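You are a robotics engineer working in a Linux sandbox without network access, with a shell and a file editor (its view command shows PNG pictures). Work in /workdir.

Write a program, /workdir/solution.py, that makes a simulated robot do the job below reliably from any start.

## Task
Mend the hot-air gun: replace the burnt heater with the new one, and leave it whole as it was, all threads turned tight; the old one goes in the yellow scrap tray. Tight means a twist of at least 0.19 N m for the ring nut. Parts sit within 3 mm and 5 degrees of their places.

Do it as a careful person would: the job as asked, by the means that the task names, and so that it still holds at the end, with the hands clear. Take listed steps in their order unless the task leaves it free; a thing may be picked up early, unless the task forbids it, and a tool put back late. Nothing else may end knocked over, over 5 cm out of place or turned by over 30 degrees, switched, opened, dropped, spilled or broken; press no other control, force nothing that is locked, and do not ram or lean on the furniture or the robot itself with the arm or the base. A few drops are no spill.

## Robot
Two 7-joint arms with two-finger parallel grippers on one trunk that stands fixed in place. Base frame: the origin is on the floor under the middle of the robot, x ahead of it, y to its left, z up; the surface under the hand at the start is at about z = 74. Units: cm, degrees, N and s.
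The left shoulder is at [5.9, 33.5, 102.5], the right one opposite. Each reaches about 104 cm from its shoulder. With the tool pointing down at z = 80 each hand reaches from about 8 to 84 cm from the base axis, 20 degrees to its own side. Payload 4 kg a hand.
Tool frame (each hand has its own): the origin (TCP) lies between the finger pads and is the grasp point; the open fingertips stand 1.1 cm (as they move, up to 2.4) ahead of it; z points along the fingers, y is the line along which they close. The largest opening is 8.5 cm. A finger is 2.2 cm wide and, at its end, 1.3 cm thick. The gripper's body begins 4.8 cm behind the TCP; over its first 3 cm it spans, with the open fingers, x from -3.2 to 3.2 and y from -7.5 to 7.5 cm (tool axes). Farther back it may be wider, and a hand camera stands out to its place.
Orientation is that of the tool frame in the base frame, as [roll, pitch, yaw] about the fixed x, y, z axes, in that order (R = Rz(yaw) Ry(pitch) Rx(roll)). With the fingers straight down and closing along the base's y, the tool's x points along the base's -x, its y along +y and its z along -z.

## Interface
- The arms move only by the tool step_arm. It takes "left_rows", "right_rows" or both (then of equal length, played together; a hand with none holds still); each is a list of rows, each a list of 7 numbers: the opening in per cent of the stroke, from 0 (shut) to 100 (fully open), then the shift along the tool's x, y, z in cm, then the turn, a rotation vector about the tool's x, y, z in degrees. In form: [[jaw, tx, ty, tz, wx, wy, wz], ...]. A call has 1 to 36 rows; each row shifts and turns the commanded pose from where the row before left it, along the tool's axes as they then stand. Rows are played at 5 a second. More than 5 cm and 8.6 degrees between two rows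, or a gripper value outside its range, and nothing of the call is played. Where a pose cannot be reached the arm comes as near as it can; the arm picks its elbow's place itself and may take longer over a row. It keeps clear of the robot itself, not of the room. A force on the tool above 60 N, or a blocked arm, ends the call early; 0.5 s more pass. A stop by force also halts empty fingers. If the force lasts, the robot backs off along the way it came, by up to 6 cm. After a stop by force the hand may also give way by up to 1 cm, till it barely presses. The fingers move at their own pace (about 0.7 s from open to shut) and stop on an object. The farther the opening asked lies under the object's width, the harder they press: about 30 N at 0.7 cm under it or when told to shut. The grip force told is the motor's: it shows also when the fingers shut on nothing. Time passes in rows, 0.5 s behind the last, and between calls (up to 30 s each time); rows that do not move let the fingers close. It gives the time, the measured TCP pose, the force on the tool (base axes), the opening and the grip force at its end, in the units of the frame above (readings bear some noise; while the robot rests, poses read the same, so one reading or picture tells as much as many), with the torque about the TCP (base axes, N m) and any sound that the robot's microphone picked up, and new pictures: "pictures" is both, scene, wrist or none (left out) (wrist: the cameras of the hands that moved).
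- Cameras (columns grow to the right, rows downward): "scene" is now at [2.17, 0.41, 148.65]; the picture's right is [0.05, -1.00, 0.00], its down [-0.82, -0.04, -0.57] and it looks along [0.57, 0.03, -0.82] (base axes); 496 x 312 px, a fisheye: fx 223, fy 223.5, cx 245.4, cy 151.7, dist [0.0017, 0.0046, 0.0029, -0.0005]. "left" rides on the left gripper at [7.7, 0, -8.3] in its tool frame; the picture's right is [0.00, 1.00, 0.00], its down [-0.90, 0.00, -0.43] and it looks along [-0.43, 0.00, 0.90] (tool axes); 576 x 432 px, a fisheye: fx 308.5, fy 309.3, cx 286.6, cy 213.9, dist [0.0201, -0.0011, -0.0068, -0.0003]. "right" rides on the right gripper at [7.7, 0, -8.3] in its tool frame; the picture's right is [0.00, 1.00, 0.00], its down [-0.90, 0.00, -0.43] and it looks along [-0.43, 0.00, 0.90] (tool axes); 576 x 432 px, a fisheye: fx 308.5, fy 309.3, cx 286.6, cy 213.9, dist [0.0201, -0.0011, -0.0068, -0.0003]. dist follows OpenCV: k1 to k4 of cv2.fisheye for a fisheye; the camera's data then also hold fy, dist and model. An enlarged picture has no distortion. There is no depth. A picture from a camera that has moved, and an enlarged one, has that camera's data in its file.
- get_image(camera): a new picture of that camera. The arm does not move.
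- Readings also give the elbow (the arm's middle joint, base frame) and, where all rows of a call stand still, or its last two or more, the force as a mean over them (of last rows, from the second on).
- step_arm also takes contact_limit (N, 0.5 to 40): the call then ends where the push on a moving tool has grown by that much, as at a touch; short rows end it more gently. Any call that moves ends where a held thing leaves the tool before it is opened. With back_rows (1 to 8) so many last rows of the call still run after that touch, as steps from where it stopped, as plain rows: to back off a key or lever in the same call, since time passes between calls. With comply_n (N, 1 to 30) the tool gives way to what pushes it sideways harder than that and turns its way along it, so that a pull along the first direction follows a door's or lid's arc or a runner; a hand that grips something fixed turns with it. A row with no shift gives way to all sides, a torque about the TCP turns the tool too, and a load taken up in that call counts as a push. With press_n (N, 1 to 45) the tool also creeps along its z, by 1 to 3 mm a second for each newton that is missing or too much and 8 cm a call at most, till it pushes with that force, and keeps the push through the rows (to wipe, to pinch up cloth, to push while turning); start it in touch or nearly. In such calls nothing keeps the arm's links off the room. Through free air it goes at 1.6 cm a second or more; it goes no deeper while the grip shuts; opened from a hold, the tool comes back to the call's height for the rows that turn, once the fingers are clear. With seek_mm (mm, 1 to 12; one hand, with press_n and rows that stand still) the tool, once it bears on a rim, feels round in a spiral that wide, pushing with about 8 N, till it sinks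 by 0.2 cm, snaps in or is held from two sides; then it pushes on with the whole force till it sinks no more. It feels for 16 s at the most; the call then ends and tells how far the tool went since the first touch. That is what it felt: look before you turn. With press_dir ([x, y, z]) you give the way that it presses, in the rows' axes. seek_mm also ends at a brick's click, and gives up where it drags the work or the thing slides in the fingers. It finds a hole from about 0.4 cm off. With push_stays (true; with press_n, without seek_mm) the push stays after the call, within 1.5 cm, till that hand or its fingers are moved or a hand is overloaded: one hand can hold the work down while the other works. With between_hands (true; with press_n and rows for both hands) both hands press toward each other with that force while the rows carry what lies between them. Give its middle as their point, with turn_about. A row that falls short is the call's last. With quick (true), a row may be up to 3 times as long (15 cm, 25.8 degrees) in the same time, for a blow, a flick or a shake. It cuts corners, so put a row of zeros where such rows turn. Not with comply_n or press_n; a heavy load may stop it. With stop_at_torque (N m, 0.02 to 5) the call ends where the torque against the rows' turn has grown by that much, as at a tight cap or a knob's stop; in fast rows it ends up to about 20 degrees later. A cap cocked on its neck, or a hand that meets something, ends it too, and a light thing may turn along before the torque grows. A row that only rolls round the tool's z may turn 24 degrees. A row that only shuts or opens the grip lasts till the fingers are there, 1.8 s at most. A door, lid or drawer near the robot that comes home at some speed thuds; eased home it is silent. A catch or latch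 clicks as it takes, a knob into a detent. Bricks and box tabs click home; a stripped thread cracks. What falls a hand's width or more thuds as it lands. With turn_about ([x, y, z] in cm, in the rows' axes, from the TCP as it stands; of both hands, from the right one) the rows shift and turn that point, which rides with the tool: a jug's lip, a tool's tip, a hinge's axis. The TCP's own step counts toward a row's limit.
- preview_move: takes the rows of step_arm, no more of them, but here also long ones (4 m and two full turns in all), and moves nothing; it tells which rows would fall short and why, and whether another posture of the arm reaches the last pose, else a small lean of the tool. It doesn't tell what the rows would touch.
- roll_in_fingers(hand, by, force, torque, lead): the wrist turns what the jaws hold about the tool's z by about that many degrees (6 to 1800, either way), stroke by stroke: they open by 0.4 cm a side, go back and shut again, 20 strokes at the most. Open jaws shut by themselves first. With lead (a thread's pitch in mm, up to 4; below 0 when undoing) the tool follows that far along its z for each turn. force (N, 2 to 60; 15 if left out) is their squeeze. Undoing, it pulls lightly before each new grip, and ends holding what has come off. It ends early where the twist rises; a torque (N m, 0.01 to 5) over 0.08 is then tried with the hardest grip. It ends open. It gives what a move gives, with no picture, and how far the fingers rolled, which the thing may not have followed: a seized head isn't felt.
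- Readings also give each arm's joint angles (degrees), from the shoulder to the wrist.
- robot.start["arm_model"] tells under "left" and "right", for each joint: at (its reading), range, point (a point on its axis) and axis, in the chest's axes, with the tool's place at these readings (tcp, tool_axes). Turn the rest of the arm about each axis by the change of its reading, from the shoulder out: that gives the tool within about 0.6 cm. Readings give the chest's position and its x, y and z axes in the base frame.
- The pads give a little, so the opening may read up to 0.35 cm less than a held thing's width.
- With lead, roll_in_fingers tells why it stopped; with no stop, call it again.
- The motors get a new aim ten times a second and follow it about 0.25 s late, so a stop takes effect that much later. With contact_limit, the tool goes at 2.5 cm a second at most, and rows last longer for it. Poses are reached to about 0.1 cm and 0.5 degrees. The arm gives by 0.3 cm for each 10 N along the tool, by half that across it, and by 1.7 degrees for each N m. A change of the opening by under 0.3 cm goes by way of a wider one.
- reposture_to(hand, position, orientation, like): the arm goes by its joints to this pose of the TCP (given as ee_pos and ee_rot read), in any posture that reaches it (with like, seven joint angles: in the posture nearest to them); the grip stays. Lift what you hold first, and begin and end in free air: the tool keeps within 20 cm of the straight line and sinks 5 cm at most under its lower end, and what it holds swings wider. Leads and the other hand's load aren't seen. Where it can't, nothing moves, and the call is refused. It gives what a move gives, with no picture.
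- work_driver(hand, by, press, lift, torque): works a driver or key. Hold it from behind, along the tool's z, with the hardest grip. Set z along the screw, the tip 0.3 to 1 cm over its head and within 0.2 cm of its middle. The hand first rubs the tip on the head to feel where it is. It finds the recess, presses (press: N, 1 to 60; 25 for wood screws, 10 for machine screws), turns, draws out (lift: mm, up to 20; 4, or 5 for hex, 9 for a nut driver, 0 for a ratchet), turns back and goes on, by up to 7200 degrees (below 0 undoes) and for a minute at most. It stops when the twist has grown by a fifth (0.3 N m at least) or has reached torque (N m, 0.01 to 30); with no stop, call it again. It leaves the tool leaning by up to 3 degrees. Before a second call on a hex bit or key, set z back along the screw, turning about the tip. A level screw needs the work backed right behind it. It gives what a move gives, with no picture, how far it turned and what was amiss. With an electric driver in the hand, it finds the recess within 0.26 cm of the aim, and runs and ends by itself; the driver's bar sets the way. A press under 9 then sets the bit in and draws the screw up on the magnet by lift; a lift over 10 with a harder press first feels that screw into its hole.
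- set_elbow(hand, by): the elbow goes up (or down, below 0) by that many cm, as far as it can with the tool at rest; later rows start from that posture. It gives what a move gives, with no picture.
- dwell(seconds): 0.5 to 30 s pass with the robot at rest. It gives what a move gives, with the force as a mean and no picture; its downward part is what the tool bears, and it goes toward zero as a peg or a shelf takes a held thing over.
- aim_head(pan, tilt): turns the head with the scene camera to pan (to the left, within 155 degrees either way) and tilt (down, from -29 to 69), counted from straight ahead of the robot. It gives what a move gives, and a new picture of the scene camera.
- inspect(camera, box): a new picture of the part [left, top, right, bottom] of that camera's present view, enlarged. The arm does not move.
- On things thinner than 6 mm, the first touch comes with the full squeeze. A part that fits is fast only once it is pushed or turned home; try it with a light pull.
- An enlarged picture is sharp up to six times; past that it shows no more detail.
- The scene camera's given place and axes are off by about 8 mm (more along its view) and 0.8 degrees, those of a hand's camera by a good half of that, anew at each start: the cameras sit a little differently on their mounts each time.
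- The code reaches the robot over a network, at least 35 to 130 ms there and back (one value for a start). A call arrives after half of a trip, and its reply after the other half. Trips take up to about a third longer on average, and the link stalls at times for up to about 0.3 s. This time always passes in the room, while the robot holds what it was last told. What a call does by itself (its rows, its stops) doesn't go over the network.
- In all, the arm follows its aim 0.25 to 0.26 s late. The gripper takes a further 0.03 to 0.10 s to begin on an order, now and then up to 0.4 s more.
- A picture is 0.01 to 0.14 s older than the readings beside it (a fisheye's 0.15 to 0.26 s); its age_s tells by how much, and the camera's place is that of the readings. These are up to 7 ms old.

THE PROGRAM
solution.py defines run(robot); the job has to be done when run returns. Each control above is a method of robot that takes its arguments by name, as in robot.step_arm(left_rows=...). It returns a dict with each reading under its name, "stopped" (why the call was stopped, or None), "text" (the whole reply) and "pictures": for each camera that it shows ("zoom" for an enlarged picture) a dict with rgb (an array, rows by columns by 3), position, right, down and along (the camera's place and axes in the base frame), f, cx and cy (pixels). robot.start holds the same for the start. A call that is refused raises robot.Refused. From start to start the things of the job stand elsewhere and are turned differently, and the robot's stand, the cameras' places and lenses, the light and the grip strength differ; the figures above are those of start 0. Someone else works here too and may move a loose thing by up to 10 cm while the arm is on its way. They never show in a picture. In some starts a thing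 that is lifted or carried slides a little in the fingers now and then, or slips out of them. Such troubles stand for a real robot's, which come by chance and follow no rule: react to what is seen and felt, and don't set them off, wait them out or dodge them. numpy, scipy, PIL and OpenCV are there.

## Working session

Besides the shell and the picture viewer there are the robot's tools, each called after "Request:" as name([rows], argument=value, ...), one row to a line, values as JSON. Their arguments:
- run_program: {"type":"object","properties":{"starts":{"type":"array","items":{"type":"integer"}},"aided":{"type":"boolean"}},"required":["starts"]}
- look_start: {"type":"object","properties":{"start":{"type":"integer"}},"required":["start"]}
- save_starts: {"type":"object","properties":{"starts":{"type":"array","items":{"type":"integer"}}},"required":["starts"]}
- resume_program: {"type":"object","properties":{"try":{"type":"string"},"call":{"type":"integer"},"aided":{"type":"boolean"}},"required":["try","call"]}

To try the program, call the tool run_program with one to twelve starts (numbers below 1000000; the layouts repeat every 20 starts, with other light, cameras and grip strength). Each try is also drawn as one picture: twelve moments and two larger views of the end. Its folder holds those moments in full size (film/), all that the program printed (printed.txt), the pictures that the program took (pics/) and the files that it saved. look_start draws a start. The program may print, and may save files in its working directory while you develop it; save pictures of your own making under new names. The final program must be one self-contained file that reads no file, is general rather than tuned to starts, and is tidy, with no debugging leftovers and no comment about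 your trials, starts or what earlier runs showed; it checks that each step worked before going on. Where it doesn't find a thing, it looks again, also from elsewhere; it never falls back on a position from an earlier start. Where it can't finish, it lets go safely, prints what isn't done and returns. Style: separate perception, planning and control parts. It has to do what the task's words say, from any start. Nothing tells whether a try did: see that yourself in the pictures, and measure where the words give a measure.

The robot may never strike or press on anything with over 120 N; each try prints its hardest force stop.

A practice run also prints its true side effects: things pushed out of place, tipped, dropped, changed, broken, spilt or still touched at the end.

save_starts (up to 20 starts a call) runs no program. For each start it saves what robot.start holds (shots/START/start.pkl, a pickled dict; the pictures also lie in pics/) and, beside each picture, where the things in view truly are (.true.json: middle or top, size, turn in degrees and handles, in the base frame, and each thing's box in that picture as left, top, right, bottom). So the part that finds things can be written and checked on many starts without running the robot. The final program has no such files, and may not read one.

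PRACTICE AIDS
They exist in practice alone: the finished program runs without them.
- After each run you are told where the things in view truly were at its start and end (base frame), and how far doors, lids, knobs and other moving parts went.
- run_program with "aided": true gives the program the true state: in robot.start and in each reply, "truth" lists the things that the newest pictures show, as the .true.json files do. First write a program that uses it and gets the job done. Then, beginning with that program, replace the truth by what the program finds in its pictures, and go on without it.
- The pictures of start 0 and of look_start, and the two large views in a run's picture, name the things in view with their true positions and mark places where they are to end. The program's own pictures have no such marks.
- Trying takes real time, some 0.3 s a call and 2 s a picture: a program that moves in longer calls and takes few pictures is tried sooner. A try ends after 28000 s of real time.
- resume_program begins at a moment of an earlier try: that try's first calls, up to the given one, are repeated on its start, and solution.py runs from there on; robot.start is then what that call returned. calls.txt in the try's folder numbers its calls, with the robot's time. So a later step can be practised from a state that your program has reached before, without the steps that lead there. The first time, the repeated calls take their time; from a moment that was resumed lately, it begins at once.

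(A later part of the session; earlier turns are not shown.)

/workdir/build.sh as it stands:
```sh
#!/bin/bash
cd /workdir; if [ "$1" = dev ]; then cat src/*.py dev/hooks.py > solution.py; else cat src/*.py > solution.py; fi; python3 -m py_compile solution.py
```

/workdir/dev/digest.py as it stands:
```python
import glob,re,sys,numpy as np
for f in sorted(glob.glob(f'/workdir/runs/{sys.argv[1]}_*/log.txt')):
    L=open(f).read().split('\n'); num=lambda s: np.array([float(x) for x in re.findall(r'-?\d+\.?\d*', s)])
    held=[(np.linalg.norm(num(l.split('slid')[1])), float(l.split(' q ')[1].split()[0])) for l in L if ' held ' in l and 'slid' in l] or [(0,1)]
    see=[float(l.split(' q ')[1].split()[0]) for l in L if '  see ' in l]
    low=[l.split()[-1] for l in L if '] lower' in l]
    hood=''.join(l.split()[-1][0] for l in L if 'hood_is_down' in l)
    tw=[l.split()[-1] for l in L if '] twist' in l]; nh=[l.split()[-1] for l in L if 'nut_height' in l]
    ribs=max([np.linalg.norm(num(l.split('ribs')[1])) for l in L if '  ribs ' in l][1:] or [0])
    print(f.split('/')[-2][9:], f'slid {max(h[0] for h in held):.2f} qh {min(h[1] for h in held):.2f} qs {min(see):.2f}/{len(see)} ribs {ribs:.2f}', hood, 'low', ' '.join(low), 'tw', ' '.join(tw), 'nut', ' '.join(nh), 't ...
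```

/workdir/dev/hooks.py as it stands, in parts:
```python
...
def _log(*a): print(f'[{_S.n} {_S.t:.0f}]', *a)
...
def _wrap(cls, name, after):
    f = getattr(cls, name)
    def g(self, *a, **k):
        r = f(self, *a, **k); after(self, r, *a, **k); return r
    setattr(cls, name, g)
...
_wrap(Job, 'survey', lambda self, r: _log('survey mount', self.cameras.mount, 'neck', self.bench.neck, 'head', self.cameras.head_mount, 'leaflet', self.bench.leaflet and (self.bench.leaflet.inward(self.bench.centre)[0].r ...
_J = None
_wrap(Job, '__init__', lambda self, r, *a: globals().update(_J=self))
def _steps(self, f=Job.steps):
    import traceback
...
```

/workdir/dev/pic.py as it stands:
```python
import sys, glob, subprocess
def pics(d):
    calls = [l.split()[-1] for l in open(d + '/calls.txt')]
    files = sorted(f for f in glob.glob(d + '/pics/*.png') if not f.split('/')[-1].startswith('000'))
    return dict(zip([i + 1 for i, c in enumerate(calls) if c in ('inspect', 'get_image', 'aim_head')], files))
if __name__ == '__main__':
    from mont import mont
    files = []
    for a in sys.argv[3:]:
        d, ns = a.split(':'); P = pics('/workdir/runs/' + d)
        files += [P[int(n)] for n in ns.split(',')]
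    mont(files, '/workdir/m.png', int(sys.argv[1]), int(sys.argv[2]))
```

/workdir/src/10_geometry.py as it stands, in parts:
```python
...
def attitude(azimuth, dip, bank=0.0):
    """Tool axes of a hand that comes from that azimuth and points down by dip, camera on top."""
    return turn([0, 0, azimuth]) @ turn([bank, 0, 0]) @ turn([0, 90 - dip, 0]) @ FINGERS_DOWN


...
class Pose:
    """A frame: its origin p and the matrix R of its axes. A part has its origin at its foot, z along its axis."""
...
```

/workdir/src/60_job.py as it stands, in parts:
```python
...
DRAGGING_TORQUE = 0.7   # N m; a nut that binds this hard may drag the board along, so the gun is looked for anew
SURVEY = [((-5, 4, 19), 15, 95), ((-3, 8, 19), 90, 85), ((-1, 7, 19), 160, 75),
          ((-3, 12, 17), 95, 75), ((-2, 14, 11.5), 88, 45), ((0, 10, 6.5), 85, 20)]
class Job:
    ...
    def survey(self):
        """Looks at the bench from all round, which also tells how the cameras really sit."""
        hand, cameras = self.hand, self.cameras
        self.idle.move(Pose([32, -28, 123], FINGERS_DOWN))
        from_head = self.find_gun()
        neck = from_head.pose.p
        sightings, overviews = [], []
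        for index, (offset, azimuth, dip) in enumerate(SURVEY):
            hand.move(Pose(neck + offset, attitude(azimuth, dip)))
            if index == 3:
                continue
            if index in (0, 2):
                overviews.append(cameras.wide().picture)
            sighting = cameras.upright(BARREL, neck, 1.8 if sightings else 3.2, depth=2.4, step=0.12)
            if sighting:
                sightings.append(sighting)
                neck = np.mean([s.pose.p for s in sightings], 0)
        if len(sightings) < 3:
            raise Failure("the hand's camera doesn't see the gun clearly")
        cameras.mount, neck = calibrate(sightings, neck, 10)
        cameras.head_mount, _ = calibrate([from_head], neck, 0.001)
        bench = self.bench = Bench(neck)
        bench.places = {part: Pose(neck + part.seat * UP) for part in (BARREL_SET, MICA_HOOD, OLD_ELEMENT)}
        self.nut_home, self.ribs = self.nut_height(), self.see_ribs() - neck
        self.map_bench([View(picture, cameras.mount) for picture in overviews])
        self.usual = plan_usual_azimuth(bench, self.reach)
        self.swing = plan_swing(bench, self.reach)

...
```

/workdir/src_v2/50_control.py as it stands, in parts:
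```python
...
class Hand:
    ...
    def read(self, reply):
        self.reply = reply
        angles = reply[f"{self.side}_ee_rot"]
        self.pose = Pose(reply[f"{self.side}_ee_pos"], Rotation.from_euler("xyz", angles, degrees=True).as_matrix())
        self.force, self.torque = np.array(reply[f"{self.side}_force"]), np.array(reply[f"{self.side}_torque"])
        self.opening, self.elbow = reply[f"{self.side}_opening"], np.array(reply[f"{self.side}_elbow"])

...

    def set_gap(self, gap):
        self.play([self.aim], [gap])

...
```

View /workdir/m.png

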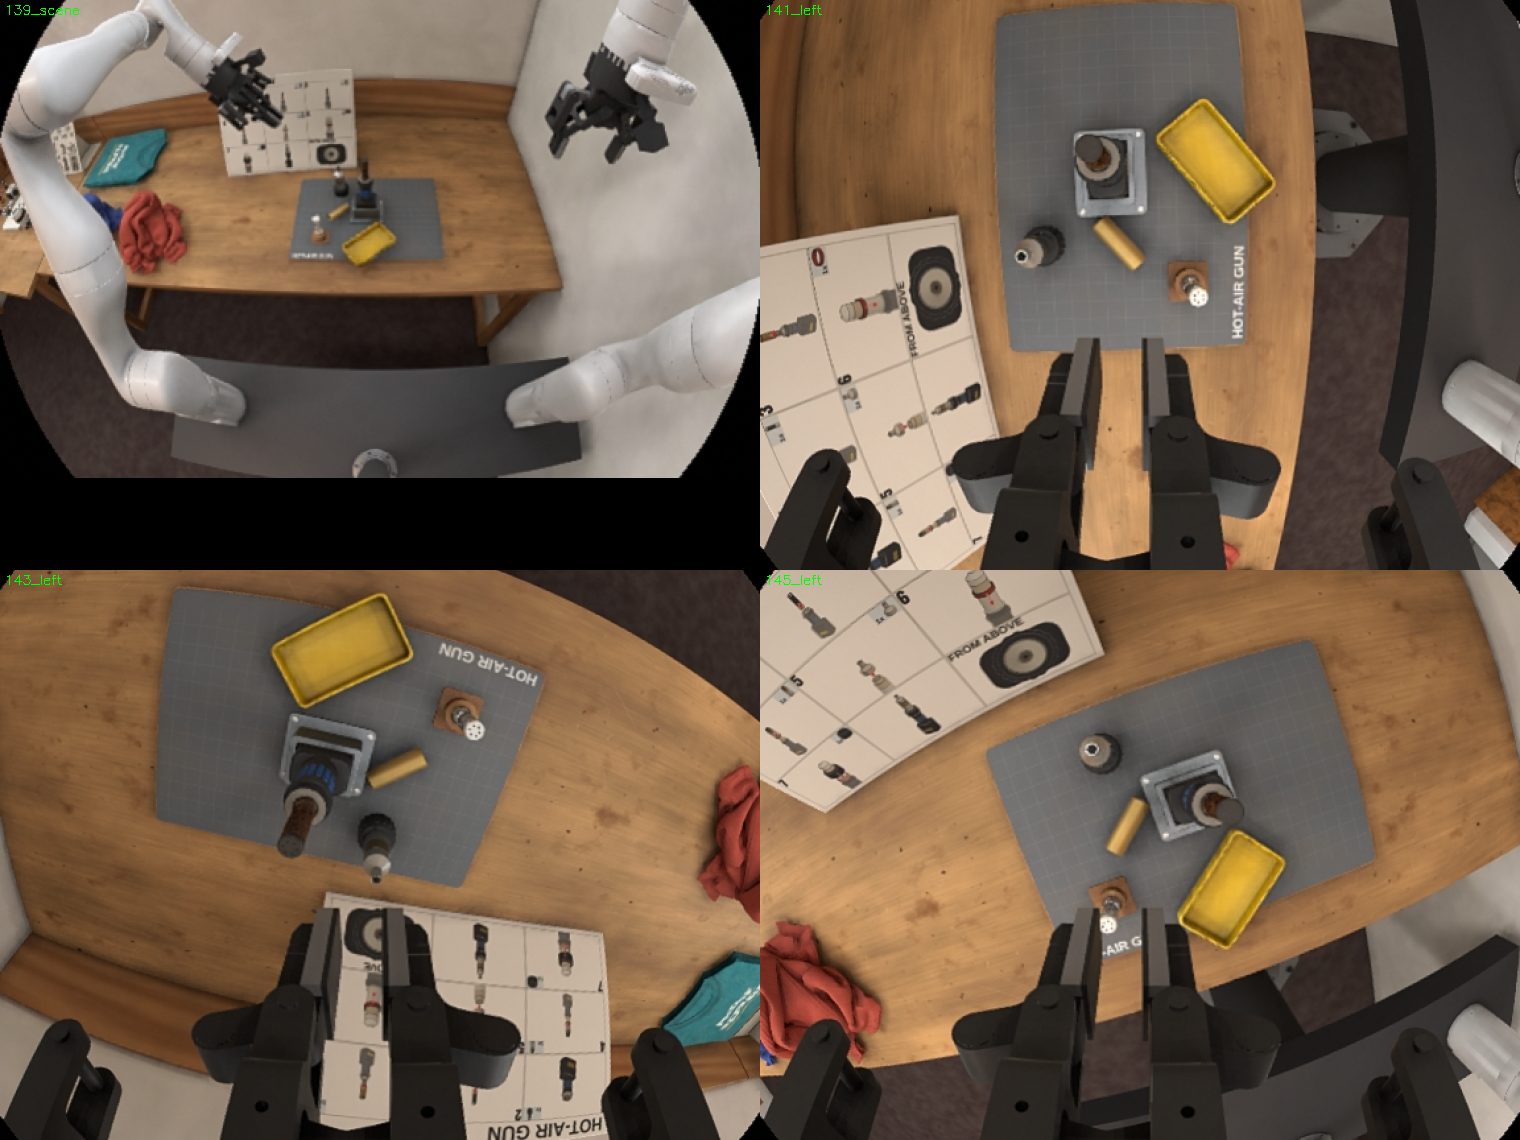

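```bash
cd /workdir; cp -r src src_v3; python3 - <<'E'
p='src/50_control.py'; s=open(p).read()
s=s.replace('''    def set_gap(self, gap):
''','''    def take_posture(self, pose, joints):
        """Goes by its joints to the pose, in the posture nearest to those angles."""
        angles = Rotation.from_matrix(pose.R).as_euler("xyz", degrees=True)
        with contextlib.suppress(self.robot.Refused):
            self.read(self.robot.reposture_to(hand=self.side, position=pose.p.tolist(), orientation=angles.tolist(), like=joints))
        self.aim, self.trust = self.pose, 1

    def set_gap(self, gap):
''')
open(p,'w').write(s)
p='src/60_job.py'; s=open(p).read()
s=s.replace('''        sightings, overviews = [], []
''','''        hand.take_posture(Pose(neck + (-5, 4, 24), attitude(15, 95)), ELBOW_UP)
        sightings, overviews = [], []
''')
s=s.replace('''SURVEY = [''','''ELBOW_UP = [0, 35, -30, 70, 15, 80, 130]    # joint angles of a posture from which all the work is in reach
SURVEY = [''')
open(p,'w').write(s)
p='dev/hooks.py'; s=open(p).read()
s=s.replace('''_J = None
''','''_J = None
_wrap(Hand, 'take_posture', lambda self, r, *a: _log('posture', self.pose.p, np.round(self.reply['left_joint angles']), self.elbow))
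''')
open(p,'w').write(s)
E
./build.sh dev
```

```text
(no output)
```

Request:
run_program(starts=[53,57], aided=true)

```text
start 53: the program ran to its end; ended at 507 s after 252 calls; force stops 0; side effects: none; picture: runs/025_start53/film.png
truly, at the start (base frame, cm): new heater middle [50.3, 14.5, 79.2], turned -90.0 degrees; steel barrel middle [58.3, 2.5, 92.4], turned -90.0 degrees; air nozzle middle [58.3, 2.5, 97.0], turned -90.0 degrees; ring nut middle [58.3, 2.5, 89.0], turned -90.0 degrees; scrap yellow top [47.2, 1.7, 75.3], turned -51.0 degrees
truly, at the end (base frame, cm): new heater middle [58.2, 2.5, 90.7], turned -90.0 degrees; mica hood middle [58.2, 2.5, 91.7], turned -89.0 degrees; steel barrel middle [58.3, 2.5, 92.4], turned -92.0 degrees; heat shield ring middle [58.2, 2.5, 89.3], turned -93.0 degrees; air nozzle middle [58.3, 2.5, 97.0], turned -92.0 degrees; ring nut middle [58.2, 2.5, 89.0], turned 33.0 degrees; burnt heater middle [46.2, 2.4, 76.2], turned -142.0 degrees; scrap yellow top [47.1, 1.7, 75.3], turned -51.0 degrees; hot-air gun handle middle [58.2, 2.5, 82.0], turned -92.0 degrees; hot-air gun board middle [57.2, 2.5, 76.5], turned -90.0 degrees; yellow scrap tray middle [47.1, 1.7, 76.1], turned -51.0 degrees; hot-air gun leaflet middle [84.6, 27.4, 87.3], turned -87.0 degrees
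The gun is mended.

start 57: the program ran to its end; ended at 545 s after 250 calls; force stops 0; side effects: none; picture: runs/025_start57/film.png
truly, at the start (base frame, cm): new heater middle [50.3, 14.5, 79.2], turned -90.0 degrees; steel barrel middle [58.3, 2.5, 92.4], turned -90.0 degrees; air nozzle middle [58.3, 2.5, 97.0], turned -90.0 degrees; ring nut middle [58.3, 2.5, 89.0], turned -90.0 degrees; scrap yellow top [45.8, 6.8, 75.3], turned -14.0 degrees; hot-air gun handle middle [58.3, 2.5, 82.0], turned -90.0 degrees; yellow scrap tray middle [45.8, 6.8, 76.1], turned -14.0 degrees; hot-air gun board middle [57.3, 2.5, 76.5], turned -90.0 degrees
truly, at the end (base frame, cm): new heater middle [58.4, 2.4, 90.7], turned -92.0 degrees; mica hood middle [58.4, 2.4, 91.7], turned -86.0 degrees; steel barrel middle [58.4, 2.5, 92.4], turned -91.0 degrees; heat shield ring middle [58.4, 2.4, 89.3], turned -96.0 degrees; air nozzle middle [58.4, 2.5, 97.0], turned -91.0 degrees; ring nut middle [58.3, 2.5, 89.0], turned 25.0 degrees; burnt heater middle [46.0, 7.0, 76.1], turned -104.0 degrees; scrap yellow top [45.8, 6.8, 75.3], turned -14.0 degrees; hot-air gun handle middle [58.3, 2.5, 82.0], turned -92.0 degrees; yellow scrap tray middle [45.8, 6.8, 76.1], turned -14.0 degrees; hot-air gun board middle [57.3, 2.5, 76.5], turned -90.0 degrees; hot-air gun leaflet middle [87.9, 29.0, 87.3], turned -77.0 degrees
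The gun is mended.
```

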